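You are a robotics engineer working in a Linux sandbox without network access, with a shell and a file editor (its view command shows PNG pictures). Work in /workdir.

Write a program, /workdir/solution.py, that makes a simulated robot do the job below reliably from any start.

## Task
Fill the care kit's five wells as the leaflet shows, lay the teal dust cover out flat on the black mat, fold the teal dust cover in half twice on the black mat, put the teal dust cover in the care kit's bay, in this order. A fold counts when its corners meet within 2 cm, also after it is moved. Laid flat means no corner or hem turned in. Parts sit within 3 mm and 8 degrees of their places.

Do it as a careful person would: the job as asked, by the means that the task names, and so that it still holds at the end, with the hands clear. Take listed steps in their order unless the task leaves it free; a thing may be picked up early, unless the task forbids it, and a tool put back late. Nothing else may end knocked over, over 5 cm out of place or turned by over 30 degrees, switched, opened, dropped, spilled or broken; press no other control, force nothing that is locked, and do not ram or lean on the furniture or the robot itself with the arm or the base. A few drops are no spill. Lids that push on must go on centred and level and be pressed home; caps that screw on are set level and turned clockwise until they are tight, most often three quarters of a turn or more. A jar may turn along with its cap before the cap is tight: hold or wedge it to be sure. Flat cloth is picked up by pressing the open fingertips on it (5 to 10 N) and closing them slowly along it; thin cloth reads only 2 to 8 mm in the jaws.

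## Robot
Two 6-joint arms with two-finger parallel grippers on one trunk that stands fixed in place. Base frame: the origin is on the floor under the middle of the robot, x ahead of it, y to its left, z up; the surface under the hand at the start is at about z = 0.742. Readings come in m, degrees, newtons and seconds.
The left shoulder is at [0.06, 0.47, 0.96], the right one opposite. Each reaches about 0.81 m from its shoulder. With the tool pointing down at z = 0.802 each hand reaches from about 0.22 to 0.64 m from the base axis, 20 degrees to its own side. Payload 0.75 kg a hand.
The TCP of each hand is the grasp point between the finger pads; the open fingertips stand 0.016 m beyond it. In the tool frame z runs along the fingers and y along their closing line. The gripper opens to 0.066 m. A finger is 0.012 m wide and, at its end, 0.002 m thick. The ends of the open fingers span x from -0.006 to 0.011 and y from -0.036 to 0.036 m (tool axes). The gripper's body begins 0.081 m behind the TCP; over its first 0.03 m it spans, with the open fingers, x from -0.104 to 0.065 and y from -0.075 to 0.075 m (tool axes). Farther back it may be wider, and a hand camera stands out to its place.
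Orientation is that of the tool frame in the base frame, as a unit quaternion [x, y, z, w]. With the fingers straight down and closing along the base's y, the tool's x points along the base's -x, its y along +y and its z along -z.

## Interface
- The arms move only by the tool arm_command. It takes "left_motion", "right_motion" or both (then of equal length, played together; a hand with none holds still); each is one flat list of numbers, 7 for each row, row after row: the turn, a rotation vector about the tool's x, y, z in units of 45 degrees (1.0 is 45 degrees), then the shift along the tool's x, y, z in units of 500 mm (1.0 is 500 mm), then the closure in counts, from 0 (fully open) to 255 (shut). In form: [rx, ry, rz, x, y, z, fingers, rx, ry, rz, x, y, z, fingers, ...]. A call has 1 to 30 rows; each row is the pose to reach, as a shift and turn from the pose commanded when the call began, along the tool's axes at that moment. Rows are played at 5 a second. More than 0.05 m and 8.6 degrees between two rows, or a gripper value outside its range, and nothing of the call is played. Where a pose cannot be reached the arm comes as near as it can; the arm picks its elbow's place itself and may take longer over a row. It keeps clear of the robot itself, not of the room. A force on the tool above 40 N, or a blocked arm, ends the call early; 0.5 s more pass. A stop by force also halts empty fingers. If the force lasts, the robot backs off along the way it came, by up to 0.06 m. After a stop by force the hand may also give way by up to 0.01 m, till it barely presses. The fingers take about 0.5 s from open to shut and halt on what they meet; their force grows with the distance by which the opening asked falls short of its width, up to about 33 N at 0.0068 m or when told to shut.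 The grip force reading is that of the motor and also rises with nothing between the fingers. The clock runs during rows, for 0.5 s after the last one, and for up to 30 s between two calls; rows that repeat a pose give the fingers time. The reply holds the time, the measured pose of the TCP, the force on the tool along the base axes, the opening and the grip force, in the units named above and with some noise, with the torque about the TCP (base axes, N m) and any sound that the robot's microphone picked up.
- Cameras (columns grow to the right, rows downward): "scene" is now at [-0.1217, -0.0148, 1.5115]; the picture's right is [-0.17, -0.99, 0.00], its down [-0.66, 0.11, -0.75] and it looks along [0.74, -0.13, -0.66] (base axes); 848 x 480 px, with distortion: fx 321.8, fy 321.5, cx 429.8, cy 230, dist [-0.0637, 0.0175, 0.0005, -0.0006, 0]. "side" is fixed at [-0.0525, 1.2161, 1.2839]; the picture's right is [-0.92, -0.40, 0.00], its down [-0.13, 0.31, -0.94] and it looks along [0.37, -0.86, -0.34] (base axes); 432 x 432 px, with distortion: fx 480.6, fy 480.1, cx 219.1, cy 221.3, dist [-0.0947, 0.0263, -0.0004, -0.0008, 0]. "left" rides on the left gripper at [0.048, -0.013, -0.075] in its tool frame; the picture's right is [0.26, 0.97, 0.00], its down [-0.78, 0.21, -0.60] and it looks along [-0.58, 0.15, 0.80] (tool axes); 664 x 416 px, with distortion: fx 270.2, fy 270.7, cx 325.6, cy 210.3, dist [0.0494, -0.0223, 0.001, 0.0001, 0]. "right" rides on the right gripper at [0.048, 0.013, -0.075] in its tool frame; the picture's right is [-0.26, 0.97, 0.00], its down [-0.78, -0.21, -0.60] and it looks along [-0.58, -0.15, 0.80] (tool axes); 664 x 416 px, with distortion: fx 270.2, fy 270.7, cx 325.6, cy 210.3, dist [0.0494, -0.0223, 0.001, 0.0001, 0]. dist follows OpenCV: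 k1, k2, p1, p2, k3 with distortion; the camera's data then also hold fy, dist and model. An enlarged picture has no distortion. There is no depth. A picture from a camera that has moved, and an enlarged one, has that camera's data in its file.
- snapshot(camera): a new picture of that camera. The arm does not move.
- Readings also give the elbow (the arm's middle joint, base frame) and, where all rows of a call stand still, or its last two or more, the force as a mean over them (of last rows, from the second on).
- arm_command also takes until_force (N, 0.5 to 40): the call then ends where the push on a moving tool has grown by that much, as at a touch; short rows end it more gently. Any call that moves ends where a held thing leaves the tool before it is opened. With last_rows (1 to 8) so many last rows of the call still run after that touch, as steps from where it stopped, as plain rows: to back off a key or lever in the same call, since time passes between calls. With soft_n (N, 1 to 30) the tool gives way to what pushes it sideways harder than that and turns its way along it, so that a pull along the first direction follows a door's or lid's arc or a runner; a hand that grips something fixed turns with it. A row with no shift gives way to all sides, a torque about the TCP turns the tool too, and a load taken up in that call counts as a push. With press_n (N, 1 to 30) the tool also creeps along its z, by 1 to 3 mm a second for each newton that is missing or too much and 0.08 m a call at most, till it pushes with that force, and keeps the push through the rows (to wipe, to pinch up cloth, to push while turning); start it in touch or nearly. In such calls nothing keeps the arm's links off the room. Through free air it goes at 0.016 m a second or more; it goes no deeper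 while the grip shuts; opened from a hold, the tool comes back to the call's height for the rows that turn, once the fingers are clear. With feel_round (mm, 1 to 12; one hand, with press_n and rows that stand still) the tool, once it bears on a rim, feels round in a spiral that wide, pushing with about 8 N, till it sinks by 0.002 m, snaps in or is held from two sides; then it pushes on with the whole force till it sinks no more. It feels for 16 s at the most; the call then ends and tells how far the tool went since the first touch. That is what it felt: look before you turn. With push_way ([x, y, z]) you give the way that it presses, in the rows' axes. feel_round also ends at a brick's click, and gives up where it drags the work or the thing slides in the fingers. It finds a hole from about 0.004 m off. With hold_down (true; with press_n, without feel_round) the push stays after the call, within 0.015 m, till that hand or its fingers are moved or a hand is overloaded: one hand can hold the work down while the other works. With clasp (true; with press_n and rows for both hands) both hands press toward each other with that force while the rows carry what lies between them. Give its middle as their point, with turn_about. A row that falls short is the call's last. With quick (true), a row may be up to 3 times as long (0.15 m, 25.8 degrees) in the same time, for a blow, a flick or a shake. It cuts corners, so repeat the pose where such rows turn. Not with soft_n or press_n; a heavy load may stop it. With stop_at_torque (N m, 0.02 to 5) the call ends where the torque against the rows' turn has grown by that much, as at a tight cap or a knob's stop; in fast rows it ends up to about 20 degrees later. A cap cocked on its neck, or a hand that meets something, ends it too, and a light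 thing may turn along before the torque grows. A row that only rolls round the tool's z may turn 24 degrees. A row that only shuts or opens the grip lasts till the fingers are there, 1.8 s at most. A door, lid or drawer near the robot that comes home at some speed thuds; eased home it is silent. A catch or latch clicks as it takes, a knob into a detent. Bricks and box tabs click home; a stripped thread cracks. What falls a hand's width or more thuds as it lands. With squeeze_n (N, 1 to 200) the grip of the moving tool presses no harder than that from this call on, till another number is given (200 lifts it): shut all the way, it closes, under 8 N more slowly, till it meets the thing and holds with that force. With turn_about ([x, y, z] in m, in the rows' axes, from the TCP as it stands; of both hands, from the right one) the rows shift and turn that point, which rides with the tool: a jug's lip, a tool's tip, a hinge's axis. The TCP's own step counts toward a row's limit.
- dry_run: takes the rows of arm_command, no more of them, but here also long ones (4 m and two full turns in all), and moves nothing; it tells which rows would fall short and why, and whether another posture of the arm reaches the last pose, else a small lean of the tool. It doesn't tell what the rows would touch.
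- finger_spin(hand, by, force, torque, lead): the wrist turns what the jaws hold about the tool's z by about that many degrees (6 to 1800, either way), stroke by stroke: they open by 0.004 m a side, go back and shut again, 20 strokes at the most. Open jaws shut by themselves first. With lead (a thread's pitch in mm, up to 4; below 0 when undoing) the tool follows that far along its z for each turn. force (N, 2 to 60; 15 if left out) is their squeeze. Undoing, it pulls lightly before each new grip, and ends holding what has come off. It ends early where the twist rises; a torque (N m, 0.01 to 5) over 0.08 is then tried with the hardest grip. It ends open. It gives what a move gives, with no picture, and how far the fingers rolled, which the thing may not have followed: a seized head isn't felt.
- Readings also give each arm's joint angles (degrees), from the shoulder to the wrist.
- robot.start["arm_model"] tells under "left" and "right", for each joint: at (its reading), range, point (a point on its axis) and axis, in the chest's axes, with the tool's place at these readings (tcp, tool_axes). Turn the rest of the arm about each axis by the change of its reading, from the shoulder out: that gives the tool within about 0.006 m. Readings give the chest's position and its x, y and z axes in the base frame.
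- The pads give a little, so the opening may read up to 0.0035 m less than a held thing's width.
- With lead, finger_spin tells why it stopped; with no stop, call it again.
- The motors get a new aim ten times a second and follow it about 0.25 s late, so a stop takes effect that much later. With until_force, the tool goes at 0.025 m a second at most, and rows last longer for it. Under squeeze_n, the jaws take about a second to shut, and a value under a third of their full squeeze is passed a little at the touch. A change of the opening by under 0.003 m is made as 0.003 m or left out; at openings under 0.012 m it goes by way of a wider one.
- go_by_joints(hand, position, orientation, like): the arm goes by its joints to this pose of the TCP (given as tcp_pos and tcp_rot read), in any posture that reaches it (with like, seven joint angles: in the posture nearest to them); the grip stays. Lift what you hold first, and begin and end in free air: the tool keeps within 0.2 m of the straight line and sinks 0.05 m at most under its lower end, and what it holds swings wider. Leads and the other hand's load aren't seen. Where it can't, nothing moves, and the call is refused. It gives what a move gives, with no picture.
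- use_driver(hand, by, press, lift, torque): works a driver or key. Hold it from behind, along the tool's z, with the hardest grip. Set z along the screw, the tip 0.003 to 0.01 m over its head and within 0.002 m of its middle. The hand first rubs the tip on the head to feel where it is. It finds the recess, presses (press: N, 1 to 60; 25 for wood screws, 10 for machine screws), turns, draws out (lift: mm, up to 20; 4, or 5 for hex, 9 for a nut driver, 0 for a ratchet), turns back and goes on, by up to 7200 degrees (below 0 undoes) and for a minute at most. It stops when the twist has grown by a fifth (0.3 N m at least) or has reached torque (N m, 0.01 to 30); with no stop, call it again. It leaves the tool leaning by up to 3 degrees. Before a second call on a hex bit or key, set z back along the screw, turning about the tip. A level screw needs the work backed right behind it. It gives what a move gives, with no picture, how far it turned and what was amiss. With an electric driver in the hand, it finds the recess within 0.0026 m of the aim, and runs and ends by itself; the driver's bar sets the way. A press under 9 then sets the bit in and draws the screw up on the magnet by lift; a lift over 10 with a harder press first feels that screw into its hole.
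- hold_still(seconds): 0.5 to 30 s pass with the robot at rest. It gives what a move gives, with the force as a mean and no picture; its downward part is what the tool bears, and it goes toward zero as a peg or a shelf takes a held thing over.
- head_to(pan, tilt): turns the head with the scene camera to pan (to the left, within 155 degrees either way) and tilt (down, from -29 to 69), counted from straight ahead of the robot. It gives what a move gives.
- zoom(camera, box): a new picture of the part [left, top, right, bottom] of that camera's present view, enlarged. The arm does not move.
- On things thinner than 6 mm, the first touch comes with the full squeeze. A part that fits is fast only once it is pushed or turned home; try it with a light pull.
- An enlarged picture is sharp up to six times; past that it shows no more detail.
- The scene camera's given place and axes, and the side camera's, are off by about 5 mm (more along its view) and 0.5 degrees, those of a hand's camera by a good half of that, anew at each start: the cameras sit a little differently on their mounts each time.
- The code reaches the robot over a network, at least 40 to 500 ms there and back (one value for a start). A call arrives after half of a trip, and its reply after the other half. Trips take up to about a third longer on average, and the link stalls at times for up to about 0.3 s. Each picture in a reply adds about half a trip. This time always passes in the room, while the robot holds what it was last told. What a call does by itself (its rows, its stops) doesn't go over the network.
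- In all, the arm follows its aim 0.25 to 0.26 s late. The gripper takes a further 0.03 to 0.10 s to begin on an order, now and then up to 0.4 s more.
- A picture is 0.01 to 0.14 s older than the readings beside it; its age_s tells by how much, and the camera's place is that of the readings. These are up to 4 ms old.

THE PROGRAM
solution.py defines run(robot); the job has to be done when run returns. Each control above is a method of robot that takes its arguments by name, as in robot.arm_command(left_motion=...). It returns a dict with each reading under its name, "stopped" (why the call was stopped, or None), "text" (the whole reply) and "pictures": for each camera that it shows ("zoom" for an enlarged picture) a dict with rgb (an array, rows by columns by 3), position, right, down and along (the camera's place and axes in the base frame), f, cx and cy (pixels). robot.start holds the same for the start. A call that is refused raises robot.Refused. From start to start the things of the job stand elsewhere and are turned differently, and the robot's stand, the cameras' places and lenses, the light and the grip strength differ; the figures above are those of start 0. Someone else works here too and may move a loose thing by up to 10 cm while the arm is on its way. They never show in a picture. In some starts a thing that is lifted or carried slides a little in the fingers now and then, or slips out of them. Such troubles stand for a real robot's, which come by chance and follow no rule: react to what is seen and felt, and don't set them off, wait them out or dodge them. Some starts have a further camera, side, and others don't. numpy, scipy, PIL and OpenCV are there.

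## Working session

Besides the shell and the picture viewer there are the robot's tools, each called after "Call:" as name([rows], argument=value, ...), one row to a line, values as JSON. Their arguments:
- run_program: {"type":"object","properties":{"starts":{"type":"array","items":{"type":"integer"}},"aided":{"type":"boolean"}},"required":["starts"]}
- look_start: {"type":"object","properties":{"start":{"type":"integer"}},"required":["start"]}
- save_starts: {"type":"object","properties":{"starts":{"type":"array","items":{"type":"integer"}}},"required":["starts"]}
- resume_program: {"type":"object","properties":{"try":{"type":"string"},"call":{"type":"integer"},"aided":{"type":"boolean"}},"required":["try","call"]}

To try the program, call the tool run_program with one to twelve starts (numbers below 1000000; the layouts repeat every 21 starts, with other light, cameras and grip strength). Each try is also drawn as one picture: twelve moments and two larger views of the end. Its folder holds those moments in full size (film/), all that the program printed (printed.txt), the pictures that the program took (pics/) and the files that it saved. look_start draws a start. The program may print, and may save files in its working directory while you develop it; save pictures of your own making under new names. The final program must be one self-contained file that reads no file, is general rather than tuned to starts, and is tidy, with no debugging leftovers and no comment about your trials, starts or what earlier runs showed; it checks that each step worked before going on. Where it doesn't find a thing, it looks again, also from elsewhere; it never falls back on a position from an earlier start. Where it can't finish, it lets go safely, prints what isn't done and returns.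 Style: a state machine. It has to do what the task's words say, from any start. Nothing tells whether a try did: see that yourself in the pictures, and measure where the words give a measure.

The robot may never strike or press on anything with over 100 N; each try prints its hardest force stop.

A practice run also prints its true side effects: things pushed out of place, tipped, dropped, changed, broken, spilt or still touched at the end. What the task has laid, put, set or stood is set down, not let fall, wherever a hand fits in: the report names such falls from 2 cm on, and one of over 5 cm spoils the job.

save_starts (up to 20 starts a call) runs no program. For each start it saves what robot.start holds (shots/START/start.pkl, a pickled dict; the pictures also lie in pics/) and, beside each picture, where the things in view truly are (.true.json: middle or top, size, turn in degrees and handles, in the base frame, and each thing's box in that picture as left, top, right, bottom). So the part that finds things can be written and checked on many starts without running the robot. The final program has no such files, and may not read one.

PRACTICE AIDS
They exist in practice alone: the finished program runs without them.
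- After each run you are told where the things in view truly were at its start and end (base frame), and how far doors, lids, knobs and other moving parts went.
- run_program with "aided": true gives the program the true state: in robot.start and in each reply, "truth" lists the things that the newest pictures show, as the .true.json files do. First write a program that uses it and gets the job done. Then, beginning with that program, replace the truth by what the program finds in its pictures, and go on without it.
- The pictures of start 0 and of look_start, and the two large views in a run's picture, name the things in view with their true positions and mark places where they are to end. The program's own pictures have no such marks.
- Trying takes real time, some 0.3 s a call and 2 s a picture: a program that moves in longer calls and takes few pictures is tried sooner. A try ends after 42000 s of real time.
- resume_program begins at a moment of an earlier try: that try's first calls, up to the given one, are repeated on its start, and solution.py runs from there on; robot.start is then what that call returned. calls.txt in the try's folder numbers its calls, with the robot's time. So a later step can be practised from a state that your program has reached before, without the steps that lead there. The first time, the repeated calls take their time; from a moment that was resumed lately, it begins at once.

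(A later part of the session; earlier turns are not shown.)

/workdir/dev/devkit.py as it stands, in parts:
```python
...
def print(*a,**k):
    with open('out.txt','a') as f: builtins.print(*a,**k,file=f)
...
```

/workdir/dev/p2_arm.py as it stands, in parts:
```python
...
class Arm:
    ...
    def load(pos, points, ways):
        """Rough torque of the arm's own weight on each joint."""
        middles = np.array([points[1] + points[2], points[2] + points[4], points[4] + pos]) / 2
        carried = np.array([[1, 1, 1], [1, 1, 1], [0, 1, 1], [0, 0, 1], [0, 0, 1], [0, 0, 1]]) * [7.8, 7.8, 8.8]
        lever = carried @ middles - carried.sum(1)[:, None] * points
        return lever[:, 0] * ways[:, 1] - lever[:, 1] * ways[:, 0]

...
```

```bash
cd /workdir/dev; cat p7_pinch.py p7_moves.py
```

```text
# ---------------------------------------------------------------- handling the cloth

STIFFNESS = np.array([340.0, 340.0, 340.0, 100.0, 100.0, 100.0])  # N m a radian, for each joint
PRESS = 7.0
LAYER = 0.002
DECK = Block((0.0, 0.0), 0.895, half=(0.157, 0.8))  # the robot's own


class Slip(Trouble):
    """What a hand held has left it."""


class Pinch:
    """Where and how a hand pinches cloth.

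    layers counts the cloth under the finger on the tool's -y and +y side; still is the side (-1 or 1) whose
    finger stays put while the other sweeps, or 0 if both move.
    """

    def __init__(self, point, azimuth, tilt, opening, layers, still=0, cost=0.0):
        self.point, self.azimuth, self.tilt, self.opening = np.array(point[:2], float), azimuth, tilt, opening
        self.layers, self.still, self.cost = layers, still, cost

    def pose(self, rise=0.0, opening=None):
        """The tool's pose once the jaws have closed to this opening."""
        opening = max(self.opening if opening is None else opening, 2 * LAYER * max(*self.layers, 1))
        low, high = (max(LAYER * count - 0.001, 0.0006) for count in self.layers)
        bank = float(np.clip((high - low) / opening, -0.12, 0.12))
        centre = self.point + self.still * way(self.azimuth + 90) * (self.opening - opening) / 2
        level = (low + high) / 2 + self.still * (high - low - bank * opening) / 2
        level += 0.005 * abs(math.sin(math.radians(self.tilt)))
        return tip_pose(at(centre, MAT_Z + level + rise), attitude(self.azimuth, self.tilt, math.degrees(bank)))

    def shut(self):
        """Where the fingers meet."""
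        return self.point + self.still * way(self.azimuth + 90) * self.opening / 2


def deck_gap(pose):
    return least_gap([DECK], pose[0] + BODY_POINTS @ pose[1].T)


def azimuth_of(axes):
    return heading(axes[:, 1]) - 90


def upright(arm, tip, azimuth):
    """The pose with the fingers' ends at tip, as upright as the reach and as near the azimuth as the wrist allows."""
    bearing = arm.bearing(tip)
    return leaned(arm, np.asarray(tip, float), attitude(bearing + np.clip(wrap(azimuth - bearing), -120, 120)))


def pinch_options(arm, point, jaw_way, opening, layers, still, blocks, cost=0.0):
    """The ways, best first, in which the arm can pinch with jaws that close along jaw_way."""
    options = []
    for flip in (1, -1):
        azimuth = jaw_way - 90 * flip
        swing = wrap(azimuth - arm.bearing(point))
        for tilt in (-40, -34, -28, -20, -10, 0, 10, 20, 28, 34, 40) if abs(swing) < 165 else ():
            plan = Pinch(point, azimuth, tilt, opening, layers[::flip], still * flip)
            stretch = [arm.stretch(*plan.pose(0.0, width)) for width in (opening, 0.0)]
            plan.cost = cost + (tilt / 25) ** 2 + (swing / 80) ** 2 + max(0, max(stretch) - 0.57) * 80
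            if min(stretch) > 0.24 and max(stretch) < 0.588:
                options.append(plan)
    for plan in sorted(options, key=lambda plan: plan.cost):
        if hand_gap(plan.pose(), opening, blocks) > 0.005 and deck_gap(plan.pose()) > 0.012:
            q = arm.posture(*plan.pose())
            if q is not None and abs(q[5]) < 2.88 and q[4] > 0.3 and forearm_gap(arm, q, blocks) > 0.01:
                yield plan


def plan_pinch(arm, outline, spot, jaw_way, blocks, weight, facing):
    """The best way for this arm to pinch the cloth at the spot, with jaws closing about along jaw_way; or None.

    If facing is a point, the hand's azimuth has to be toward it.
    """
    plans = []
    for off in sorted(range(-60, 61, 10), key=abs):
        cost = weight * (off / 20) ** 2
        if all(cost < plan.cost for plan in plans):
            point, opening = outline.bite(spot, jaw_way + off, 0.056)
            layers = (outline.inside(point + np.outer([-1, 1], way(jaw_way + off)) * opening / 2) > 0).astype(int)
            options = pinch_options(arm, point, jaw_way + off, opening, layers, layers[1] - layers[0], blocks, cost)
            for plan in options:
                askew = 0.0 if facing is None else abs(wrap(plan.azimuth - heading(facing[:2] - spot)))
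                if askew < 96:
                    plan.cost += (max(0.0, askew - 55) / 15) ** 2
                    plans.append(plan)
                    break
    return min(plans, key=lambda plan: plan.cost, default=None)


def plan_tip_pinch(arm, outline, tip, blocks, facing=None, bluntest=118):
    """A pinch astride a pointed tip, or across the edge of a blunt one."""
    pointed = tip.angle < bluntest
    spot = tip.point + tip.inward * (np.interp(tip.angle, [84, 86, 108, 135], [0.022, 0.016, 0.016, 0.011]) if pointed else 0.016)
    return plan_pinch(arm, outline, spot, heading(tip.inward) + 90 * pointed, blocks, 1.0 if pointed else 0.3, facing)


def holds(arm):
    return arm.grip > 250 and arm.opening > 0.0003 and not arm.bereft


def pressing(arm, q, force, opening):
    """The row that holds the fingertips at this posture and presses them down; it leads the joints past their friction."""
    pos, _, points, ways = arm.chain(q)
    levers, (sag, trail) = Arm.jacobian(pos, points, ways)[2], arm.play(q)
    return np.r_[q - sag - force * levers / STIFFNESS - trail * np.clip(levers / 0.15, -1, 1) * np.clip(force, 0, 1), counts(opening)]


def pinch(rig, plans, blocks, tries=1):
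    """Presses the open fingertips down, closes them slowly and lifts a little; returns the hands that hold cloth."""
    travel(rig, {name: plan.pose(0.035) for name, plan in plans.items()}, blocks,
           {name: plan.opening for name, plan in plans.items()})
    empty = dict(plans)
    for left in reversed(range(tries)):
        touch_down(rig, empty)
        gather(rig, empty)
        lift_pinch(rig, empty)
        empty = {name: plan for name, plan in empty.items() if not holds(rig[name])}
        if not empty or not left:
            break
        hook("note", "pinch again", list(empty))
        for name, plan in empty.items():
            plan.opening = min(plan.opening + 0.005, 0.064)
            rig.jaws([name], plan.opening)
    return [name for name in plans if name not in empty]


def touch_down(rig, plans, force=PRESS):
    """Lowers the open fingertips onto the cloth and presses them down."""
    hook("hover", rig, plans)
    postures = rig.trace({name: [plan.pose()] for name, plan in plans.items()}, 0.035, 36)
    rig.send({name: rig.aims(name, postures[name]) + [pressing(rig[name], postures[name][-1], force, plan.opening)]
              for name, plan in plans.items()})
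    hook("down", rig, plans)


def draw_back(rig, plans, shifts):
    """Moves the pressing fingertips, and the top layer with them, by these shifts."""
    starts = {name: rig[name].tip[:2] for name in shifts}
    for _ in range(4):
        tracks = {}
        for name, shift in shifts.items():
            arm, plan = rig[name], plans[name]
            left = length(shift) - (arm.tip[:2] - starts[name]) @ unit(shift)
            for _ in range(3 if left > 0.001 else 0):
                plan.point = plan.point + unit(shift) * left / 3
                tracks.setdefault(name, []).append(pressing(arm, arm.nearest(*plan.pose(), arm.q), 0.6 * PRESS, plan.opening))
        if not tracks:
            return
        rig.send(tracks)


def gather(rig, plans, force=PRESS):
    """Closes the pressing fingertips slowly."""
    tracks = {name: [] for name in plans}
    for name, plan in plans.items():
        q = rig[name].q
        for share in np.linspace(1, 0, 17)[1:]:
            q = rig[name].nearest(*plan.pose(0.0, share * plan.opening), q)
            tracks[name].append(pressing(rig[name], q, force * (0.4 + 0.5 * share), share * plan.opening))
    done = 0
    for least in range(1, 16, 2):
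        if rig.send({name: track[done:] for name, track in tracks.items()}):
            break
        done = max(least, min(int(np.interp(-rig[name].opening, [-plan.opening, 0], [-1, 15])) for name, plan in plans.items()))
    hook("shut", rig, plans)


def lift_pinch(rig, plans, rise=0.035):
    rig.jaws(plans, 0.0)
    for _ in range(3):
        if rig.move({name: [plan.pose(rise, 0.0)] for name, plan in plans.items()}, speed=0.05, opening=0.0):
            break
    hook("lift", rig, plans)


def carry_along(rig, postures, holders=None):
    """Moves hands, of which these or all hold something, and goes on after a stop as long as they still hold it."""
    for _ in range(4):
        arrived = rig.follow(postures)
        if not all(holds(rig[name]) for name in holders or postures):
            raise Slip("the load slipped out of the fingers")
        if arrived:
            return
        done = int(np.argmin(sum(length(np.array(track) - rig[name].q) for name, track in postures.items())))
        postures = {name: [rig[name].q] + track[min(done + 1, len(track) - 1):] for name, track in postures.items()}
    raise Trouble(f"the hand keeps being stopped: {rig.stopped}")


def carry(rig, paths, speed=0.13):
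    carry_along(rig, rig.trace(paths, speed, 36))


def held_path(rig, pinches, steps):
    """Poses that carry what these pinches hold, taut and as one piece, through steps of (place, rise, turn)."""
    middle, paths = np.mean([plan.point for plan in pinches.values()], 0), {}
    for name, plan in pinches.items():
        arm, (pos, axes), paths[name] = rig[name], plan.pose(0.0, 0.0), []
        offset = plan.point - middle + 0.0013 * unit(plan.point - middle)
        for place, rise, turn in steps:
            tip = at(place, (pos + axes @ TIP)[2] + rise) + rot(UP * math.radians(turn)) @ at(offset, 0.0)
            swing = wrap(plan.azimuth - arm.bearing(plan.point)) + turn + arm.bearing(plan.point) - arm.bearing(tip)
            twist = np.clip(swing, -155, 155) - swing
            paths[name].append(leaned(arm, tip, rot(UP * math.radians(turn + twist)) @ axes, 0.585))
    return paths


def let_go(rig, aways, opening=0.03):
    """Opens the jaws, each toward the given direction while its other finger stays put, and lifts them clear."""
    starts = {}
    for name, away in aways.items():
        axes = rig[name].pose[1]
        shift = axes[:, 1] * float(np.clip(3 * (at(away, 0.0) @ axes[:, 1]), -1, 1)) * opening / 2
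        starts[name] = rig[name].tip + at(shift, max(shift[2], 0.0) + 0.001), axes
    rig.move({name: [leaned(rig[name], tip, axes, 0.588)] for name, (tip, axes) in starts.items()}, 0.02, opening=opening)
    rig.move({name: [leaned(rig[name], tip + at(aways[name] * out, up), axes, 0.588) for out, up in ((0.004, 0.025), (0.01, 0.06))]
              for name, (tip, axes) in starts.items()}, speed=0.08, opening=opening)


def flat_axes(side, direction, dip, roll=0.0):
    """Tool axes for a flat grip from the left or the right: one finger above the other, pointing down by dip."""
    return attitude(side * direction, 90 - dip) @ rot([0, 0, -side * math.radians(90 + roll)])


def draw_out(rig, names, opening=0.018):
    """Opens leaning jaws above their lower fingers, and draws them back from the cloth."""
    paths = {}
    for name in names:
        tip, axes = rig[name].tip, rig[name].pose[1]
        tip = tip + axes[:, 1] * np.clip(3 * axes[2, 1], -1, 1) * opening / 2
        paths[name] = [leaned(rig[name], tip - back * axes[:, 2], axes, 0.588) for back in (0.0, 0.07)]
    rig.move({name: path[:1] for name, path in paths.items()}, 0.02, opening=opening)
    rig.move({name: path[1:] for name, path in paths.items()}, 0.06)


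def pointing_in(arm, tip, dip, roll):
    """The pose at tip in which the fingers point across to the other side, as far as the reach allows."""
    for direction in range(-90, -44, 2):
        axes = flat_axes(SIDE[arm.name], direction, dip, roll)
        if arm.stretch(*tip_pose(tip, axes)) < 0.58:
            break
    return leaned(arm, np.asarray(tip), axes, 0.582)

# ---------------------------------------------------------------- handling the containers

SQUEEZE = 24.0

# the hand, how high on the item and how deep it grips, its axes there and at the goal, the goal, and whether that is a well
Move = collections.namedtuple("Move", "name height depth take put goal packs")


def swing_onto(start, end):
    """The shortest turn that takes one direction onto another."""
    normal = cross(start, end)
    return rot(unit(normal) * math.atan2(length(normal), start @ end))


def stands(place):
    return place.axis[2] > 0.8


def grip_pose(place, axes, height, depth):
    """The pose in which the fingers reach so deep past the item's axis, at this height on it."""
    return tip_pose(place.foot + height * place.axis + depth * axes[:, 2], axes)


def best_grip(arm, place, tilt, height, depth, opening, blocks):
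    """The best axes for a hand that is tilted so far against the item's axis: (cost, axes) or None."""
    options, frame = [], swing_onto(UP, place.axis)
    for azimuth in heading(place.axis) + np.arange(0, 360, 15):
        axes = frame @ attitude(azimuth, tilt)
        pose = grip_pose(place, axes, height, depth)
        swing, stretch = wrap(azimuth_of(axes) - arm.bearing(pose[0])), arm.stretch(*pose)
        if axes[2, 2] < -0.55 and abs(axes[2, 1]) < 0.2 and abs(swing) < 140 and 0.24 < stretch < 0.583:
            gap = hand_gap(pose, opening, blocks)
            if gap > 0.003:
                view = least_gap(blocks, np.linspace(place.foot, pose[0] + axes @ CAMERA_PLACE + 0.03 * UP, 12))
                cost = (8 * (1 + axes[2, 2]) + (swing / 90) ** 2 + 60 * max(stretch - 0.565, 0)
                        + 200 * max(0.016 - gap, 0) + 150 * np.clip(0.012 - view, 0, 0.02))
                options.append((cost, axes, pose))
    for cost, axes, pose in sorted(options, key=lambda option: option[0]):
        q = arm.posture(*pose)
        if q is not None and abs(q[5]) < 2.6 and q[4] > 0.3 and forearm_gap(arm, q, blocks) > 0.01:
            return cost, axes
    return None


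def clear_opening(item, packs=False):
    return min(2 * item.radius + (0.009 if packs else 0.022), FULL_OPENING)


def plan_move(arms, item, place, goal, blocks, packs=False):
    """The best way for one of these arms to take the item from its place to the goal; or None."""
    if stands(place):
        tilts, height, depth = range(0, 30 if packs else 50, 10), item.grip, 0.007
    else:
        tilts = (-45, 45, -36, 36, -54, 54) if stands(goal) else (-90, 90, -70, 70, -55, 55)
        height, depth = item.height / 2, min(item.radius - 0.004, 0.01)
    moves = []
    for arm, tilt in itertools.product(arms, tilts):
        take = best_grip(arm, place, tilt, height, depth, clear_opening(item), blocks)
        put = take and best_grip(arm, goal, tilt, height, depth, clear_opening(item, packs), blocks)
        if put:
            moves.append((take[0] + put[0], Move(arm.name, height, depth, take[1], put[1], goal, packs)))
    return min(moves, key=lambda move: move[0])[1] if moves else None


def grips(arm, item):
    return abs(arm.opening - 2 * item.radius + 0.001) < 0.006


class Load:
    """An item in a hand: its place in the tool's frame, and how its near side looks from the hand camera."""

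    def __init__(self, arm, item, place, camera):
        self.arm, self.item = arm, item
        pos, axes = arm.pose
        self.foot, self.axis = (place.foot - pos) @ axes * [1, 0, 1], unit(place.axis @ axes * [1, 0, 1])
        self.facing = unit(cross(cross(self.axis, CAMERA_PLACE - self.foot), self.axis))
        self.marks = self.markings(camera, self.foot, self.axis, self.facing)

    @property
    def place(self):
        pos, axes = self.arm.pose
        return Place(pos + axes @ self.foot, axes @ self.axis)

    @property
    def points(self):
        return hull_points(self.item, Place(self.foot, self.axis))

    def held(self):
        return grips(self.arm, self.item)

    def pose_for(self, place, axes):
        """The tool's pose, with axes near these, that brings the item to this place."""
        axes = swing_onto(axes @ self.axis, place.axis) @ axes
        return place.foot - axes @ self.foot, axes

    def markings(self, camera, feet, axis, facing):
        """The changes of shade along lines up the item's near side, for each of these places of its foot."""
        pos, axes = self.arm.pose
        angles = np.radians(np.linspace(-50, 50, 15))[:, None, None]
        lines = (self.item.radius * (np.cos(angles) * facing + np.sin(angles) * cross(axis, facing))
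                 + np.outer(np.arange(0.003, self.item.rings[-1][0] + 0.004, 0.001), axis))
        shades = sample(np.log(camera.rgb.min(2) + 20.0), camera.pixel(pos + (feet[..., None, None, :] + lines) @ axes.T), 0.0)
        changes = np.tanh(8 * ndimage.gaussian_filter1d(shades, 1.0, order=1, mode="nearest"))
        return unit(changes.reshape(*feet.shape[:-1], -1))

    def review(self, camera):
        """Finds out from the hand's picture how the item has slid in the fingers; True if it has swung in them."""
        options, slides, pivot = [], np.arange(-0.024, 0.0241, 0.0005), TIP - [0.0, 0.0, 0.007]
        for swing in (degrees for degrees in range(-45, 46) if not 0 < abs(degrees) < 5):
            turn = rot([0.0, math.radians(swing), 0.0])
            feet = pivot + (self.foot - pivot + np.outer(slides, self.axis)) @ turn.T
            match = self.markings(camera, feet, turn @ self.axis, turn @ self.facing) @ self.marks - 3 * abs(slides)
            options.append((match.max() - 0.12 * bool(swing), feet[match.argmax()], turn, swing))
        match, foot, turn, swing = max(options, key=lambda option: option[0])
        hook("review", self, match, foot, swing)
        if match > 0.4:
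            self.foot, self.axis, self.facing = foot, turn @ self.axis, turn @ self.facing
        return match > 0.4 and swing != 0
```

```bash
cd /workdir/dev; cat p8b_spread.py; tail -n 6 ../runs/139_start13/calls.txt | cut -c1-400; ls ../runs/139_start13 ../runs/139_start13/film; cat exp67.py
```

```text
    # ------------------------------------------------------------ spreading the cloth

    def see_cloth(self, tag):
        for grow in ((0.04, 0.08), (0.2, 0.45)):
            camera = self.rig.enlarge(at(self.mat.place((MAT_HALF + grow) * [[-1, -1], [1, -1], [1, 1], [-1, 1]]), MAT_Z))
            self.cloth = find_cloth(camera)
            hook("see", self, camera, tag)
            if self.cloth is not None and (self.holder or not self.cloth.cut_off):
                break
        if self.cloth is None:
            raise Trouble("the dust cover is not in sight")
        return self.cloth

    def bluntness(self, cloth, slack):
        """By how much the bluntest corner falls short; endless unless the whole rectangle shows and lies on the mat.

        A curl in the corner that the folds bring to the top is worth laying the cloth once more.
        """
        if cloth.area < 0.975 * CLOTH.prod():
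            return math.inf
        corners, tips = cloth.hem_corners(), cloth.corners()
        sides = length(corners - np.roll(corners, -1, 0)) - np.tile(CLOTH, 2)
        blunt = ((corners - tips) * unit(corners - cloth.centre)).sum(1)
        hook("note", "flat?", round(cloth.area / CLOTH.prod(), 3), sides.round(3), blunt.round(3), self.mat.local(tips).round(3).tolist())
        whole = (sides > -SHORTFALLS - slack).all() and (abs(self.mat.local(tips)) < MAT_HALF + slack).all()
        curled = blunt[0 if self.far == "left" else 3] > 0.005 and not self.ironed and self.lays < 4
        return blunt.max() if whole and not curled else math.inf

    def inspect(self):
        """Decides from the cloth's silhouette whether it is to be spread, smoothed or folded."""
        self.holder = None
        self.park()
        cloth = self.see_cloth("inspect")
        blunt = self.bluntness(cloth, 0.003 * bool(self.ironed))
        self.flat = blunt < (-math.inf, 0.012, 0.016)[self.ironed]
        if self.flat:
            return "fold_once"
        if blunt < 0.022 and self.ironed < 2:
            return "smooth"
        self.ironed = 0
        self.spreadings += 1
        if self.spreadings > MOST_SPREADINGS:
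            return "report"
        hems = cloth.long_hems()
        hook("note", "hems", [round(hem[0], 2) for hem in hems])
        for doubt, *tips in hems:
            pinches = doubt < min(1.2 + 0.35 * self.trails, hems[0][0] + 0.12) and self.lays < 5 and self.plan_pair(cloth, tips)
            if pinches:
                self.lays += 1
                if not self.take(pinches):
                    return "inspect"
                self.span, self.trails = HEM_SPAN, 0
                return "lay_out"
        self.lays = 0
        return "pick_up"

    def plan_pair(self, cloth, tips):
        """Pinches for the left and the right hand at these two tips, or None.

        A tip that stands up seems to lie farther out than it does, so after a miss it is taken farther in.
        """
        pinches = {}
        for name, tip, other in zip(HANDS, tips, tips[::-1]):
            misses = sum(length(point - tip.point) < 0.06 for point in self.missed)
            tip = tip._replace(point=tip.point + 0.013 * min(misses, 3) * unit(tip.inward + unit(self.rig.head.pos[:2] - tip.point)))
            pinches[name] = plan_tip_pinch(self.rig[name], cloth, tip, self.blocks, other.point, 145)
        if None in pinches.values():
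            return None
        gap = between_hands(*(plan.pose() for plan in pinches.values()))
        return pinches if gap > 0.02 else None

    def take(self, pinches, tries=1):
        """Pinches the cloth; unless every hand gets hold of it, they all put it down again."""
        held = pinch(self.rig, pinches, self.blocks, tries)
        if len(held) == len(pinches):
            self.missed = []
            return True
        hook("note", "a pinch missed the dust cover")
        self.missed += [plan.point for name, plan in pinches.items() if name not in held]
        self.put_down(pinches)
        return False

    def put_down(self, names):
        rig = self.rig
        held = [name for name in names if holds(rig[name])]
        if held:
            rig.move({name: [leaned(rig[name], at(rig[name].tip, MAT_Z + 0.012), rig[name].pose[1], 0.585)] for name in held}, 0.1)
        let_go(rig, dict.fromkeys(names, np.zeros(2)))

    def pick_up(self):
        """Takes the tip that looks most like a corner."""
        cloth, options = self.cloth, []
        for tip, name in itertools.product(cloth.tips, HANDS):
            plan = plan_tip_pinch(self.rig[name], cloth, tip, self.blocks)
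            if plan:
                missed = sum(length(point - plan.point) < 0.03 for point in self.missed)
                options.append((max(tip.angle, 100) / 20 + 10 * tip.clutter + 0.3 * plan.cost + missed, name, plan))
        if not options:
            raise Trouble("no hand can pinch the dust cover where it lies")
        _, name, plan = min(options, key=lambda option: option[0])
        if not self.take({name: plan}):
            return "inspect"
        self.holder = name
        return "trail"

    def trail(self):
        """Lets the cloth hang from one hand and trails it over the mat: what hung lowest is a corner."""
        rig, name = self.rig, self.holder
        arm, side, middle = rig[name], SIDE[name], self.mat.centre
        spot, direction = np.array([middle[0] - 0.1, np.clip(-0.11 * side, middle[1] - 0.17, middle[1] + 0.25)]), way(72 * side)
        azimuth, tip = azimuth_of(arm.pose[1]), arm.tip
        place = arm.shoulder[:2] + way(arm.bearing(tip)) * np.clip(length(tip[:2] - arm.shoulder[:2]), 0.36, 0.66)
        carry(rig, {name: [upright(arm, at((tip[:2] + place) / 2, max(tip[2], 0.88)), azimuth), upright(arm, at(place, 1.03), azimuth),
                           upright(arm, at((place + spot) / 2, 1.16), azimuth), upright(arm, at(spot, 1.27), arm.bearing(spot))]}, 0.18)
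        rig.wait(1.0)
        carry(rig, {name: [upright(arm, at(spot + direction * out, z), arm.bearing(spot))
                           for out, z in ((0.1, 1.2), (0.22, 1.09), (0.33, 0.99), (0.44, 0.95))]})
        self.direction, self.trails = direction, self.trails + 1
        return "take_tail"

    def tail_of(self, cloth):
        tip = min(cloth.tips, key=lambda tip: tip.point @ self.direction)
        outermost = cloth.points[np.argmin(cloth.points @ self.direction)]
        return tip if (tip.point - outermost) @ self.direction < 0.015 else cloth.tip_at(outermost)

    def take_tail(self):
        """The other hand takes the end that trailed last; if it cannot, that end is to be picked up afresh."""
        rig, other = self.rig, OTHER[self.holder]
        for _ in range(3):
            cloth = self.see_cloth("tail")
            tail = self.tail_of(cloth)
            hook("note", "tail", tail, "reach", length(at(tail.point, MAT_Z) - rig[self.holder].tip))
            plan = plan_tip_pinch(rig[other], cloth, tail, self.blocks, rig[self.holder].tip)
            if plan is None or between_hands(plan.pose(), rig[self.holder].pose) < 0.03:
                break
            if pinch(rig, {other: plan}, self.blocks):
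                self.span = DIAGONAL_SPAN
                return "lay_out"
            let_go(rig, {other: -self.direction})
            self.park([other])
        self.heap(tail.point + 0.28 * self.direction)
        return "inspect"

    def heap(self, place):
        """Sets what the holding hand has down on the mat."""
        name, self.holder = self.holder, None
        arm = self.rig[name]
        place = self.mat.place(np.clip(self.mat.local(place), [0.1, 0.17] - MAT_HALF, MAT_HALF - [0.1, 0.13]))
        carry(self.rig, {name: [upright(arm, at(place, MAT_Z + 0.04), azimuth_of(arm.pose[1]))]}, 0.16)
        let_go(self.rig, {name: np.zeros(2)}, 0.04)

    def carry_pair(self, steps, speed=0.13):
        """Both hands, pointing toward each other, through steps of (x, y, z, distance between them, dip)."""
        carry(self.rig, {name: [pointing_in(self.rig[name], [x, y + SIDE[name] * apart / 2, z], dip, -90)
                                for x, y, z, apart, dip in steps] for name in HANDS}, speed)

    def lay_out(self):
        """Draws the cloth taut between the hands, lets it down before the table, and trails it over the edge onto the mat.

        Held by a long hem, it lands flat; held by opposite corners, it lands with a long hem on top.
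        """
        rig, (x, y) = self.rig, self.mat.centre + [np.interp(self.mat.centre[1], [-0.18, -0.1], [-0.012, 0]), self.span / 2 - 0.206]
        left, right = (rig[name].tip for name in HANDS)
        middle, apart = (left + right) / 2, min(length(left - right), self.span - 0.01)
        self.carry_pair([(middle[0] / 2 + 0.19, (middle[1] + y) / 2, 0.99, apart, 75), (x - 0.13, y, 1.1, apart, 65),
                         (x - 0.21, y, 1.1, apart, 62)])
        while apart < self.span:
            apart = min(apart + 0.02, self.span)
            self.carry_pair([(x - 0.21, y, 1.1, apart, 62)], 0.05)
            reached = length(rig["left"].tip - rig["right"].tip)
            hook("note", "stretch", round(apart, 3), round(reached, 4), rig["left"].force, rig["right"].force)
            if reached < apart - (0.006 if self.span == HEM_SPAN else 0.004):
                apart = reached - 0.005
                break
        self.carry_pair([(x - 0.275, y, 1.08, apart, 62), (x - 0.275, y, 1.01, apart, 62)])
        hook("hung", self)
        short = 0.0 if self.span == HEM_SPAN else 0.04
        self.carry_pair([(x + ahead - short * share, y, z, apart, dip) for ahead, z, dip, share in (
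            (-0.18, 0.95, 60, 0.15), (-0.08, 0.865, 60, 0.4), (0.02, 0.8, 60, 0.7), (0.07, 0.77, 58, 0.9),
            (0.097, 0.757, 58, 1), (0.106, 0.752, 58, 1))], 0.11)
        hook("laid", self)
        draw_out(rig, HANDS)
        return "inspect"

    def smooth(self):
        """Strokes out the four corners, which curl where they were pinched."""
        corners = self.cloth.hem_corners()
        self.ironed += 1
        for pair in (corners[1:3], corners[[0, 3]]):
            iron(self.rig, {name: plan_stroke(self.rig, name, corner, unit(np.sign(corner - self.cloth.centre) * [1.2, 1.0]),
                                              0.052, 1, self.blocks) for name, corner in zip(HANDS, pair)}, self.blocks)
        return "inspect"

153 370.0 s arm_command
154 371.2 s hold_still
155 371.3 s zoom
156 375.5 s arm_command
157 376.3 s arm_command
158 377.7 s arm_command
../runs/139_start13:
calls.txt
ckpt_103.pkl
ckpt_105.pkl
ckpt_121.pkl
ckpt_136.pkl
ckpt_14.pkl
ckpt_15.pkl
ckpt_156.pkl
ckpt_158.pkl
ckpt_20.pkl
ckpt_23.pkl
ckpt_29.pkl
ckpt_37.pkl
ckpt_47.pkl
ckpt_54.pkl
ckpt_65.pkl
ckpt_73.pkl
ckpt_82.pkl
ckpt_89.pkl
ckpt_95.pkl
film
film.png
log.pkl
out.txt
pics
printed.txt
solution.py

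../runs/139_start13/film:
00_0s.png
01_8s.png
02_37s.png
03_60s.png
04_80s.png
05_102s.png
06_138s.png
07_177s.png
08_214s.png
09_256s.png
10_318s.png
11_378s.png
_cf=Job.check_fold
def cf(job):
    _cf(job); C=four(job); return 'stow' if length(C[:,None]-C[None]).max()<.035 else 'end'
Job.check_fold=cf
def run(robot):
    global JOB
    spy,job,rig=quick_setup(robot); JOB=job; PICS.clear()
    job.blocks=dev_blocks(job); job.leaflet=job.blocks[6:]; clear_items(job)
    if job.mat.centre[1]>0: v=SPINE_STILL['left']=(1.2,1.45)[variant('e67')%2]
    else:
        v=OFF_MIDDLE['right'],TURN_LAG['right'],w=((.015,25,-15),(.018,15,-22))[variant('e67r')%2]; Job.spine_way=lambda s:w
    print('F VARIANT',v)
    drive(job,'inspect',450,('unfold','next_item'))
```

View /workdir/runs/139_start13/film.png

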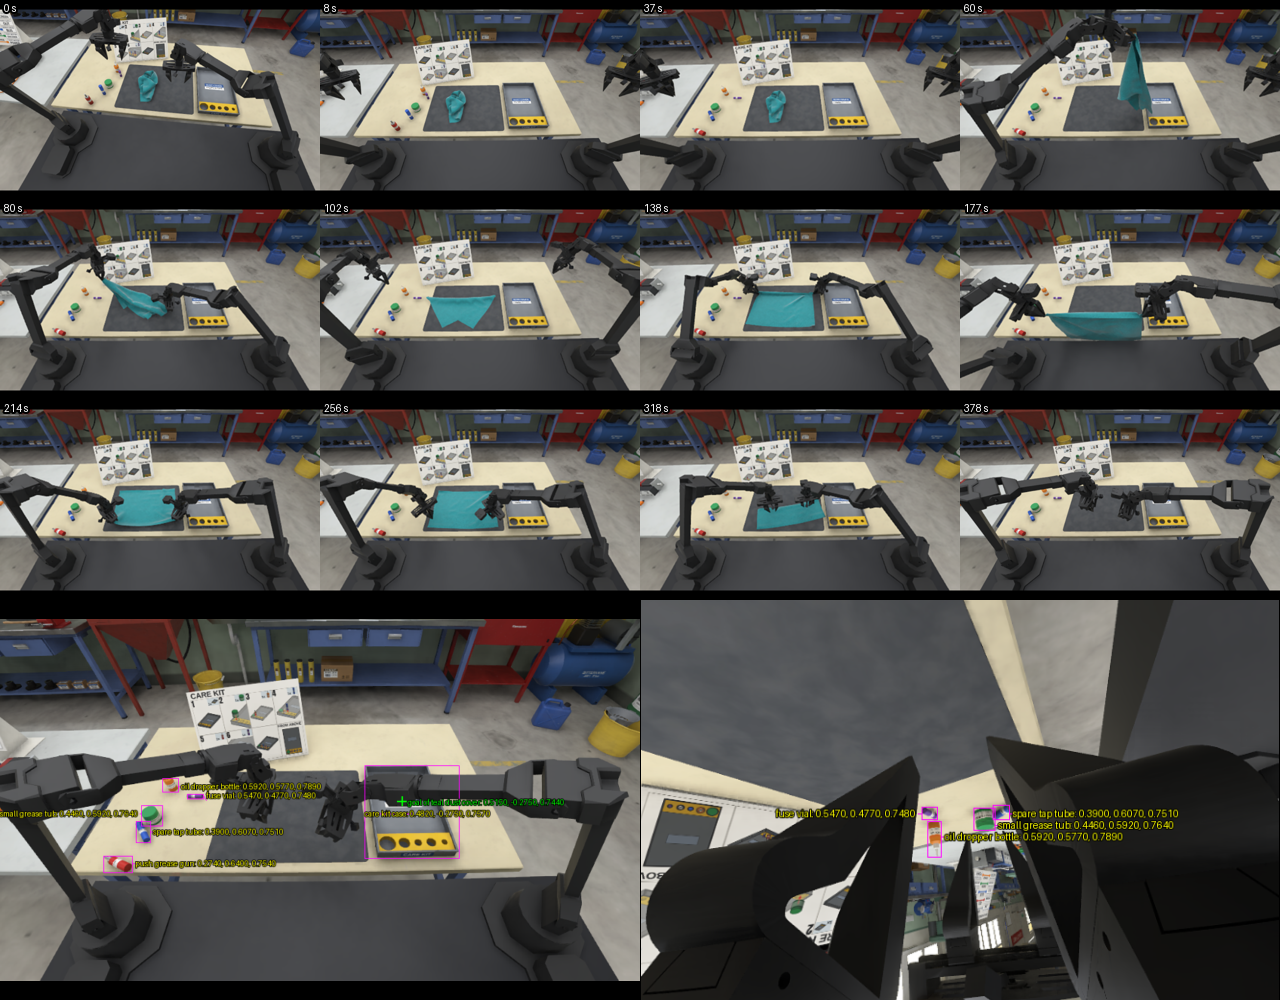

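```bash
cd /workdir/dev; cat p2_arm.py | sed -n 130,350p; python3 - <<'E'
import pickle
L=pickle.load(open('../runs/139_start13/log.pkl','rb'))
print(type(L),len(L))
for e in L[-7:]:
    print({k:(v if not hasattr(v,'__len__') or len(str(v))<260 else str(v)[:700]) for k,v in e.items()} if isinstance(e,dict) else str(e)[:1500])
E
```

```text
        rise = math.atan2(wrist[2], length(wrist[:2]))
        lift, bend = math.pi / 2 - rise - half - ELBOW_STRAIGHT, 2 * half + ELBOW_STRAIGHT
        tilt = math.atan2(axes[:2, 2] @ way(bearing), -axes[2, 2])
        roll = wrap(heading(axes[:2, 1]) - 90 - bearing)
        return np.array([-side * math.radians(bearing), lift, bend, 0.0, math.pi - lift - bend - tilt,
                         side * math.radians(roll)])

    def posture(self, pos, axes):
        """Joint readings for the pose, or None."""
        if not 0.2 < self.stretch(pos, axes) < 0.6:
            return None
        return self.solve(pos, axes, self.guess(pos, axes))

    def play(self, q):
        """How far each joint sags beyond its aim, and how far friction lets it trail."""
        pos, _, points, ways = self.chain(q)
        load = self.load(pos, points, ways)
        sag = np.array([0, 0.18 * load[1], 0.1 * load[2], 0, 0, 0])
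        trail = np.array([0.16, 0.35 + 0.1 * abs(load[1]), 0.45, 0.22, 0.25, 0.25])
        return np.radians(sag), np.radians(trail)


def tip_pose(tip, axes):
    """The tool pose that puts the fingers' ends at tip."""
    return np.asarray(tip, float) - axes @ TIP, axes


def blend(start, goal, share):
    """The pose part of the way between two poses."""
    return start[0] + (goal[0] - start[0]) * share, start[1] @ rot(rotvec(start[1].T @ goal[1]) * share)


def counts(opening):
    return float(np.clip(255 * (1 - opening / FULL_OPENING), 0, 255))


class Rig:
    """The robot's controls, in true coordinates and with the joints' sag and friction made up for."""

    def __init__(self, robot):
        self.robot = robot
        self.arms = {name: Arm(name, robot.start) for name in HANDS}
        self.stopped = None
        self.head_turn, self.head_shift = np.eye(3), np.zeros(3)
        self.head = None

    def __getitem__(self, name):
        return self.arms[name]

    def note(self, reply):
        for arm in self.arms.values():
            arm.read(reply)
        self.stopped = reply["stopped"] or ("out of reach" if "out of reach" in reply.get("text", "") else None)
        return reply

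    def wait(self, seconds):
        self.note(self.robot.hold_still(seconds=seconds))

    def jump(self, name, q):
        """Goes to a posture by the joints, in free air; after it the arm's aim is known exactly."""
        arm = self[name]
        aim = q - arm.play(q)[0]
        pos, axes = arm.chain(aim)[:2]
        like = np.insert(np.degrees(aim), 2, 0.0)
        for _ in range(3):
            reply = self.note(self.robot.go_by_joints(hand=name, position=pos.tolist(), like=like.tolist(),
                                                      orientation=Rotation.from_matrix(axes).as_quat().tolist()))
            if not reply["stopped"]:
                arm.aim, arm.adrift = aim, False
                return
            for other in self.arms.values():
                other.lose_aim()
        raise Trouble(f"the {name} hand keeps being stopped: {self.stopped}")

    def arrive(self, postures):
        """Checks, in free air, that the hands have come to the ends of these tracks, and sets them right if not."""
        for name, track in postures.items():
            arm, limit = self[name], self[name].play(track[-1])[1] + 0.028
            if (abs(arm.q - track[-1]) > limit).any():
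                hook("astray", self, name, track[-1])
                self.jump(name, track[-1])
                if (abs(arm.q - track[-1]) > 1.5 * limit).any():
                    raise Trouble(f"the {name} hand is held up on its way")

    def motion(self, name, rows):
        """Rows of joint aims and a grip, in the form that the robot takes."""
        origin, frame = self[name].chain(self[name].aim)[:2]
        poses = [self[name].chain(row)[:2] for row in rows]
        return np.ravel([np.r_[np.degrees(rotvec(frame.T @ axes)) / 45, (pos - origin) @ frame / 0.5, row[6]]
                         for (pos, axes), row in zip(poses, rows)]).tolist()

    def send(self, tracks, **options):
        """Plays rows of joint aims and a grip, one list for each hand. False if the robot stopped early."""
        rows = {name: [np.r_[self[name].aim, self[name].grip]] for name in tracks}
        for k in range(len(next(iter(tracks.values())))):
            parts = 1
            for name, track in tracks.items():
                before, after = self[name].chain(rows[name][-1]), self[name].chain(track[k])
                turn = math.degrees(length(rotvec(before[1].T @ after[1])))
                parts = max(parts, math.ceil(length(after[0] - before[0]) / 0.048), math.ceil(turn / 8.3))
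            for name, track in tracks.items():
                rows[name] += list(np.linspace(rows[name][-1], track[k], parts + 1)[1:])
        total = len(next(iter(rows.values()))) - 1
        size = math.ceil(total / math.ceil(total / 30))
        for first in range(1, total + 1, size):
            motions = {name + "_motion": self.motion(name, track[first:first + size]) for name, track in rows.items()}
            reply = self.note(self.robot.arm_command(**motions, **options))
            for name, track in rows.items():
                last = track[first:first + size][-1]
                self[name].aim, self[name].grip = last[:6], last[6]
            if self.stopped:
                for arm in (self[name] for name in (HANDS if reply["stopped"] else rows)):
                    arm.lose_aim()
                return False
        return True

    def trace(self, paths, speed, spin, begin=None):
        """Joint readings, row by row, that take each hand along its path of poses; the hands keep in step."""
        postures = {name: [begin[name] if begin else self[name].q] for name in paths}
        now = {name: self[name].true_chain(postures[name][0])[:2] for name in paths}
        legs = len(next(iter(paths.values())))
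        spans = []
        for leg in range(legs):
            span = 1e-6
            for name, path in paths.items():
                start, goal = path[leg - 1] if leg else now[name], path[leg]
                span = max(span, length(goal[0] - start[0]) / speed,
                           math.degrees(length(rotvec(start[1].T @ goal[1]))) / spin)
            spans.append(span)
        times = np.r_[0, np.cumsum(spans)]
        for moment in np.linspace(0, times[-1], max(1, math.ceil(times[-1] / 0.2)) + 1)[1:]:
            leg = min(int(np.searchsorted(times, moment)) - 1, legs - 1)
            for name, path in paths.items():
                pose = blend(path[leg - 1] if leg else now[name], path[leg], (moment - times[leg]) / spans[leg])
                q = self[name].solve(*pose, postures[name][-1])
                if q is None:
                    raise Trouble(f"the {name} hand cannot reach {np.round(pose[0], 3)}")
                postures[name].append(q)
        return postures

    def aims(self, name, postures, opening=None):
        """Rows that lead each joint by as much as it will trail."""
        arm, rows = self[name], []
        grips = np.linspace(arm.grip, arm.grip if opening is None else counts(opening), len(postures))[1:]
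        for before, q, closure in zip(postures, postures[1:], grips):
            sag, trail = arm.play(q)
            rows.append(np.r_[q - sag + trail * np.clip((q - before) / 0.0008, -1, 1), closure])
        return rows

    def move(self, paths, speed=0.18, spin=36.0, opening=None, **options):
        """Takes hands along straight legs through the given true poses. False if the robot stopped early."""
        return self.follow(self.trace(paths, speed, spin), opening, **options)

    def follow(self, postures, opening=None, **options):
        openings = opening if isinstance(opening, dict) else dict.fromkeys(postures, opening)
        return self.send({name: self.aims(name, track, openings[name]) for name, track in postures.items()}, **options)

    def creep(self, name, goal, rows=1):
        """Rows to a near goal that lead each joint by as much as it trails now, if it goes on the same way."""
        arm = self[name]
        q = arm.solve(*goal, arm.q)
        if q is None:
            raise Trouble(f"the {name} hand cannot reach {np.round(goal[0], 3)}")
        sag, trail = arm.play(arm.q)
        error = q - arm.q
        lead = (arm.aim + sag - arm.q) * np.sign(error)
        lead = np.where(lead > 0.5 * trail, np.minimum(lead, 2 * trail), 0.85 * trail) * np.sign(error)
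        return [np.r_[np.where(abs(error) > 0.0006, step - arm.play(step)[0] + lead, arm.aim), arm.grip]
                for step in np.linspace(arm.q, q, rows + 1)[1:]]

    def settle(self, goals, within=0.0008, tries=4):
        """Works off what is left between the hands and their goals, in free air."""
        for _ in range(tries):
            tracks = {name: self.creep(name, (pos, axes)) for name, (pos, axes) in goals.items()
                      if length(self[name].pose[0] - pos) > within or length(rotvec(self[name].pose[1].T @ axes)) > 0.012}
            if not tracks or not self.send(tracks):
                return

    def jaws(self, names, opening, rows=1, **options):
        """Changes the opening over so many rows while the arms hold their aims."""
        tracks = {name: [np.r_[self[name].aim, closure]
                         for closure in np.linspace(self[name].grip, counts(opening), rows + 1)[1:]] for name in names}
        return self.send(tracks, **options)

    def plumb(self, name, rise):
        """Moves a hand straight up or down by so much, as far as the arm reaches and till it meets something."""
        arm = self[name]
        rows = [np.r_[0, 0, 0, step * arm.read_axes[2] / 0.5, arm.grip] for step in np.linspace(0, rise, 21)[1:]]
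        self.note(self.robot.arm_command(**{name + "_motion": np.ravel(rows).tolist()}, until_force=25))
        arm.lose_aim()

    def turn_head(self, pan, tilt):
        self.note(self.robot.head_to(pan=pan, tilt=tilt))
        self.wait(0.5)

    def _true_camera(self, name, picture):
        camera = Camera(picture)
        camera.name = name
        if name == "scene":
            return camera.placed(camera.axes @ self.head_turn, camera.pos + camera.axes @ self.head_shift)
        arm = self[name]
        camera.mount = arm.read_axes.T @ camera.axes, (camera.pos - arm.read_pos) @ arm.read_axes
        camera.q, camera.opening = arm.q, arm.opening
        camera.axes, camera.pos = arm.camera_pose(arm.q, camera.mount)
        return camera

    def look(self, name):
        camera = self._true_camera(name, self.robot.snapshot(camera=name)["pictures"][name])
        if name == "scene":
            self.head = camera
        return camera

    def enlarge(self, points, margin=6, view=None):
        """An enlargement that holds all these points, of a camera's present view or else of the head camera's."""
        view = view or self.head
        pixels = view.pixel(points)
        low = np.clip(pixels.min(0) - margin, 0, view.size - 21)
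        high = np.clip(pixels.max(0) + margin, low + 20, view.size - 1)
        reply = self.robot.zoom(camera=view.name, box=[int(v) for v in (*low, *high)])
        return self._true_camera(view.name, reply["pictures"]["zoom"])

<class 'dict'> 15Traceback (most recent call last):
  File "<stdin>", line 4, in <module>
KeyError: slice(-7, None, None)
```

```bash
cd /workdir/dev; sed -n 1,70p p2_arm.py | grep -n -i -B3 -A8 "bereft"; python3 - <<'E'
import pickle
L=pickle.load(open('../runs/139_start13/log.pkl','rb'))
print({k:(type(v).__name__,len(v) if hasattr(v,'__len__') else v) for k,v in L.items()})
E
grep -n "class Spy" -A60 hooks*.py | grep -v "^hooks[a-ln-z0-9]" | head -90; cat ../runs/139_start13/printed.txt | tail
```

```text
29-        self.tool = Rotation.from_matrix(frame @ np.array(model["tool_axes"], float).T).as_matrix()
30-        self.shoulder = self.points[1]
31-        self.fit = self.FIT_MEAN.copy()
32:        self.grip, self.bereft = 0.0, False
33-        self.read(start)
34-        self.aim, self.adrift = self.q.copy(), True
35-
36-    def read(self, reply):
37-        rough = np.radians(np.array(reply[self.name + "_joint angles"], float)[JOINTS])
38-        self.read_pos = np.array(reply[self.name + "_tcp_pos"], float)
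39-        pos, axes, points, ways = self.chain(rough)
40-        shift = self.jacobian(pos, points, ways)[:3]
--
43-        self.opening = reply[self.name + "_width"]
44-        self.force = np.array(reply[self.name + "_wrist_force"], float)
45-        told = f"({self.name} hand): the held thing left" in (reply.get("stopped") or "")
46:        self.bereft = (self.bereft or told) and self.opening < 0.0012  # jaws that lose thin cloth may stay ajar
47-
48-    def lose_aim(self):
49-        """After a stop the robot aims at where the arm stands, which is known only roughly."""
50-        self.aim, self.adrift = self.q - self.play(self.q)[0], True
51-
52-    def chain(self, q):
53-        """Tool pose, joint places and joint axes for the joint angles q."""
54-        turn, shift = np.eye(3), np.zeros(3)
{'rgb': ('ndarray', 137035), 'pos': ('ndarray', 3), 'axes': ('ndarray', 3), 'focal': ('ndarray', 2), 'centre': ('ndarray', 2), 'lens': ('ndarray', 5), 'size': ('ndarray', 2), 'name': ('str', 5), 'tag': ('str', 7), 'n': ('int', 15), 'truth': ('list', 8), 'poses': ('dict', 2), 'far': ('str', 4), 'mat': ('tuple', 2), 'C': ('NoneType', None)}
```

```bash
cd /workdir/runs; grep -h "SLIP" 1[0-3]?_*/out.txt | cut -c1-80 | sort | uniq -c | sort -rn; for r in 13?_*; do n=$(grep -c "held thing left" $r/out.txt); s=$(grep -c "SLIP" $r/out.txt); [ $s -gt 0 ] && echo $r $n $s; done; grep -B2 "SLIP" 1[1-3]?_*/out.txt | cut -c1-170 | tail -70
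```

```text
     20 SLIP the load slipped out of the fingers
      8 F SLIP lay_out the load slipped out of the fingers
      4 F SLIP deliver the load slipped out of the fingers
      3 F SLIP trail the load slipped out of the fingers
      1 SLIP the fingers missed the strip's hem
      1 F SLIP fold_twice the load slipped out of the fingers
134_start0 3 1
134_start1 6 1
134_start11 3 1
134_start13 9 2
134_start6 3 2
134_start8 3 1
136_start7 6 1
137_start23 8 1
137_start32 2 1
137_start40 8 1
137_start41 4 1
138_start12 4 1
138_start6 6 1
139_start13 7 1
121_start8/out.txt-== STATE lay_out 45 t 127
121_start8/out.txt:SLIP the load slipped out of the fingers
--
122_start15/out.txt-== STATE trail 20 t 62
122_start15/out.txt-   [stopped] 21 stopped in row 8 (right hand): the held thing left the tool; the commanded pose is now the measured one
122_start15/out.txt:SLIP the load slipped out of the fingers
--
134_start0/out.txt-   [stopped] 58 stopped in row 5 (right hand): the held thing left the tool; the commanded pose is now the measured one
134_start0/out.txt-   [reply] 59 heard thud, thud
134_start0/out.txt:F SLIP deliver the load slipped out of the fingers
--
134_start1/out.txt-   stretch 0.377 0.3728 [ 10.5 -12.4   6.1] [ 9.2 17.4  7.1]
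134_start1/out.txt-   [stopped] 365 stopped in row 2 (left hand): the held thing left the tool; the commanded pose is now the measured one
134_start1/out.txt:F SLIP lay_out the load slipped out of the fingers
--
134_start11/out.txt-== STATE trail 179 t 303 11:42:03
134_start11/out.txt-   [stopped] 180 stopped in row 14 (right hand): the held thing left the tool; the commanded pose is now the measured one
134_start11/out.txt:F SLIP trail the load slipped out of the fingers
--
134_start13/out.txt-== STATE lay_out 307 t 588 11:58:46
134_start13/out.txt-   [stopped] 308 stopped in row 9 (left hand): the held thing left the tool; the commanded pose is now the measured one
134_start13/out.txt:F SLIP lay_out the load slipped out of the fingers
--
134_start13/out.txt-   stretch 0.432 0.4263 [ 6.3 -6.6  1. ] [ 8.8 20.7  6.9]
134_start13/out.txt-   [stopped] 416 stopped in row 2 (left hand): the held thing left the tool; the commanded pose is now the measured one
134_start13/out.txt:F SLIP lay_out the load slipped out of the fingers
--
134_start6/out.txt-== STATE deliver 116 t 188 11:40:06
134_start6/out.txt-   [stopped] 117 stopped in row 5 (left hand): the held thing left the tool; the commanded pose is now the measured one
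134_start6/out.txt:F SLIP deliver the load slipped out of the fingers
--
134_start6/out.txt-== STATE deliver 129 t 209 11:40:22
134_start6/out.txt-   [stopped] 130 stopped in row 6 (left hand): the held thing left the tool; the commanded pose is now the measured one
134_start6/out.txt:F SLIP deliver the load slipped out of the fingers
--
134_start8/out.txt-   stretch 0.44 0.4345 [ 0.  -6.7 -9.2] [10.1 21.2  7.3]
134_start8/out.txt-   [stopped] 191 stopped in row 2 (right hand): the held thing left the tool; the commanded pose is now the measured one
134_start8/out.txt:F SLIP lay_out the load slipped out of the fingers
--
136_start7/out.txt-== STATE lay_out 49 t 139 20:09:39
136_start7/out.txt-   [stopped] 50 stopped in row 5 (left hand): the held thing left the tool; the commanded pose is now the measured one
136_start7/out.txt:F SLIP lay_out the load slipped out of the fingers
--
137_start23/out.txt-== STATE lay_out 455 t 922 20:59:27
137_start23/out.txt-   [stopped] 456 stopped in row 10 (right hand): the held thing left the tool; the commanded pose is now the measured one
137_start23/out.txt:F SLIP lay_out the load slipped out of the fingers
--
137_start32/out.txt-   stretch 0.42 0.4189 [ 10.3 -12.2   6.8] [8.9 7.4 4.5]
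137_start32/out.txt-   stretch 0.44 0.4356 [ 10.8 -13.1   6.3] [9.4 8.7 4.3]
137_start32/out.txt:F SLIP lay_out the load slipped out of the fingers
--
137_start40/out.txt-== STATE deliver 56 t 82 20:33:56
137_start40/out.txt-   [stopped] 57 stopped in row 10 (left hand): the held thing left the tool; the commanded pose is now the measured one
137_start40/out.txt:F SLIP deliver the load slipped out of the fingers
--
137_start41/out.txt-== STATE trail 212 t 386 20:39:00
137_start41/out.txt-   [stopped] 213 stopped in row 12 (right hand): the held thing left the tool; the commanded pose is now the measured one
137_start41/out.txt:F SLIP trail the load slipped out of the fingers
--
138_start12/out.txt-== STATE trail 19 t 58 21:40:43
138_start12/out.txt-   [stopped] 20 stopped in row 19 (right hand): the held thing left the tool; the commanded pose is now the measured one
138_start12/out.txt:F SLIP trail the load slipped out of the fingers
--
138_start6/out.txt-   [stopped] 75 stopped in row 6 (right hand): the held thing left the tool; the commanded pose is now the measured one
138_start6/out.txt-== STATE lay_out 78 t 210 21:49:00
138_start6/out.txt:F SLIP lay_out the load slipped out of the fingers
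--
139_start13/out.txt-F hanging2 ridge-wise [-5, -8, -12, -19] cross [8, -2, -10, 2] z [38, 32, 39, 33] [5.7, 6.0]
139_start13/out.txt-   [stopped] 156 stopped in row 15 (left hand): the held thing left the tool; the commanded pose is now the measured one
139_start13/out.txt:F SLIP fold_twice the load slipped out of the fingersgrep: 135_start0/out.txt: No such file or directory
grep: 135_start0/out.txt: No such file or directory
bash: [: -gt: unary operator expected
```

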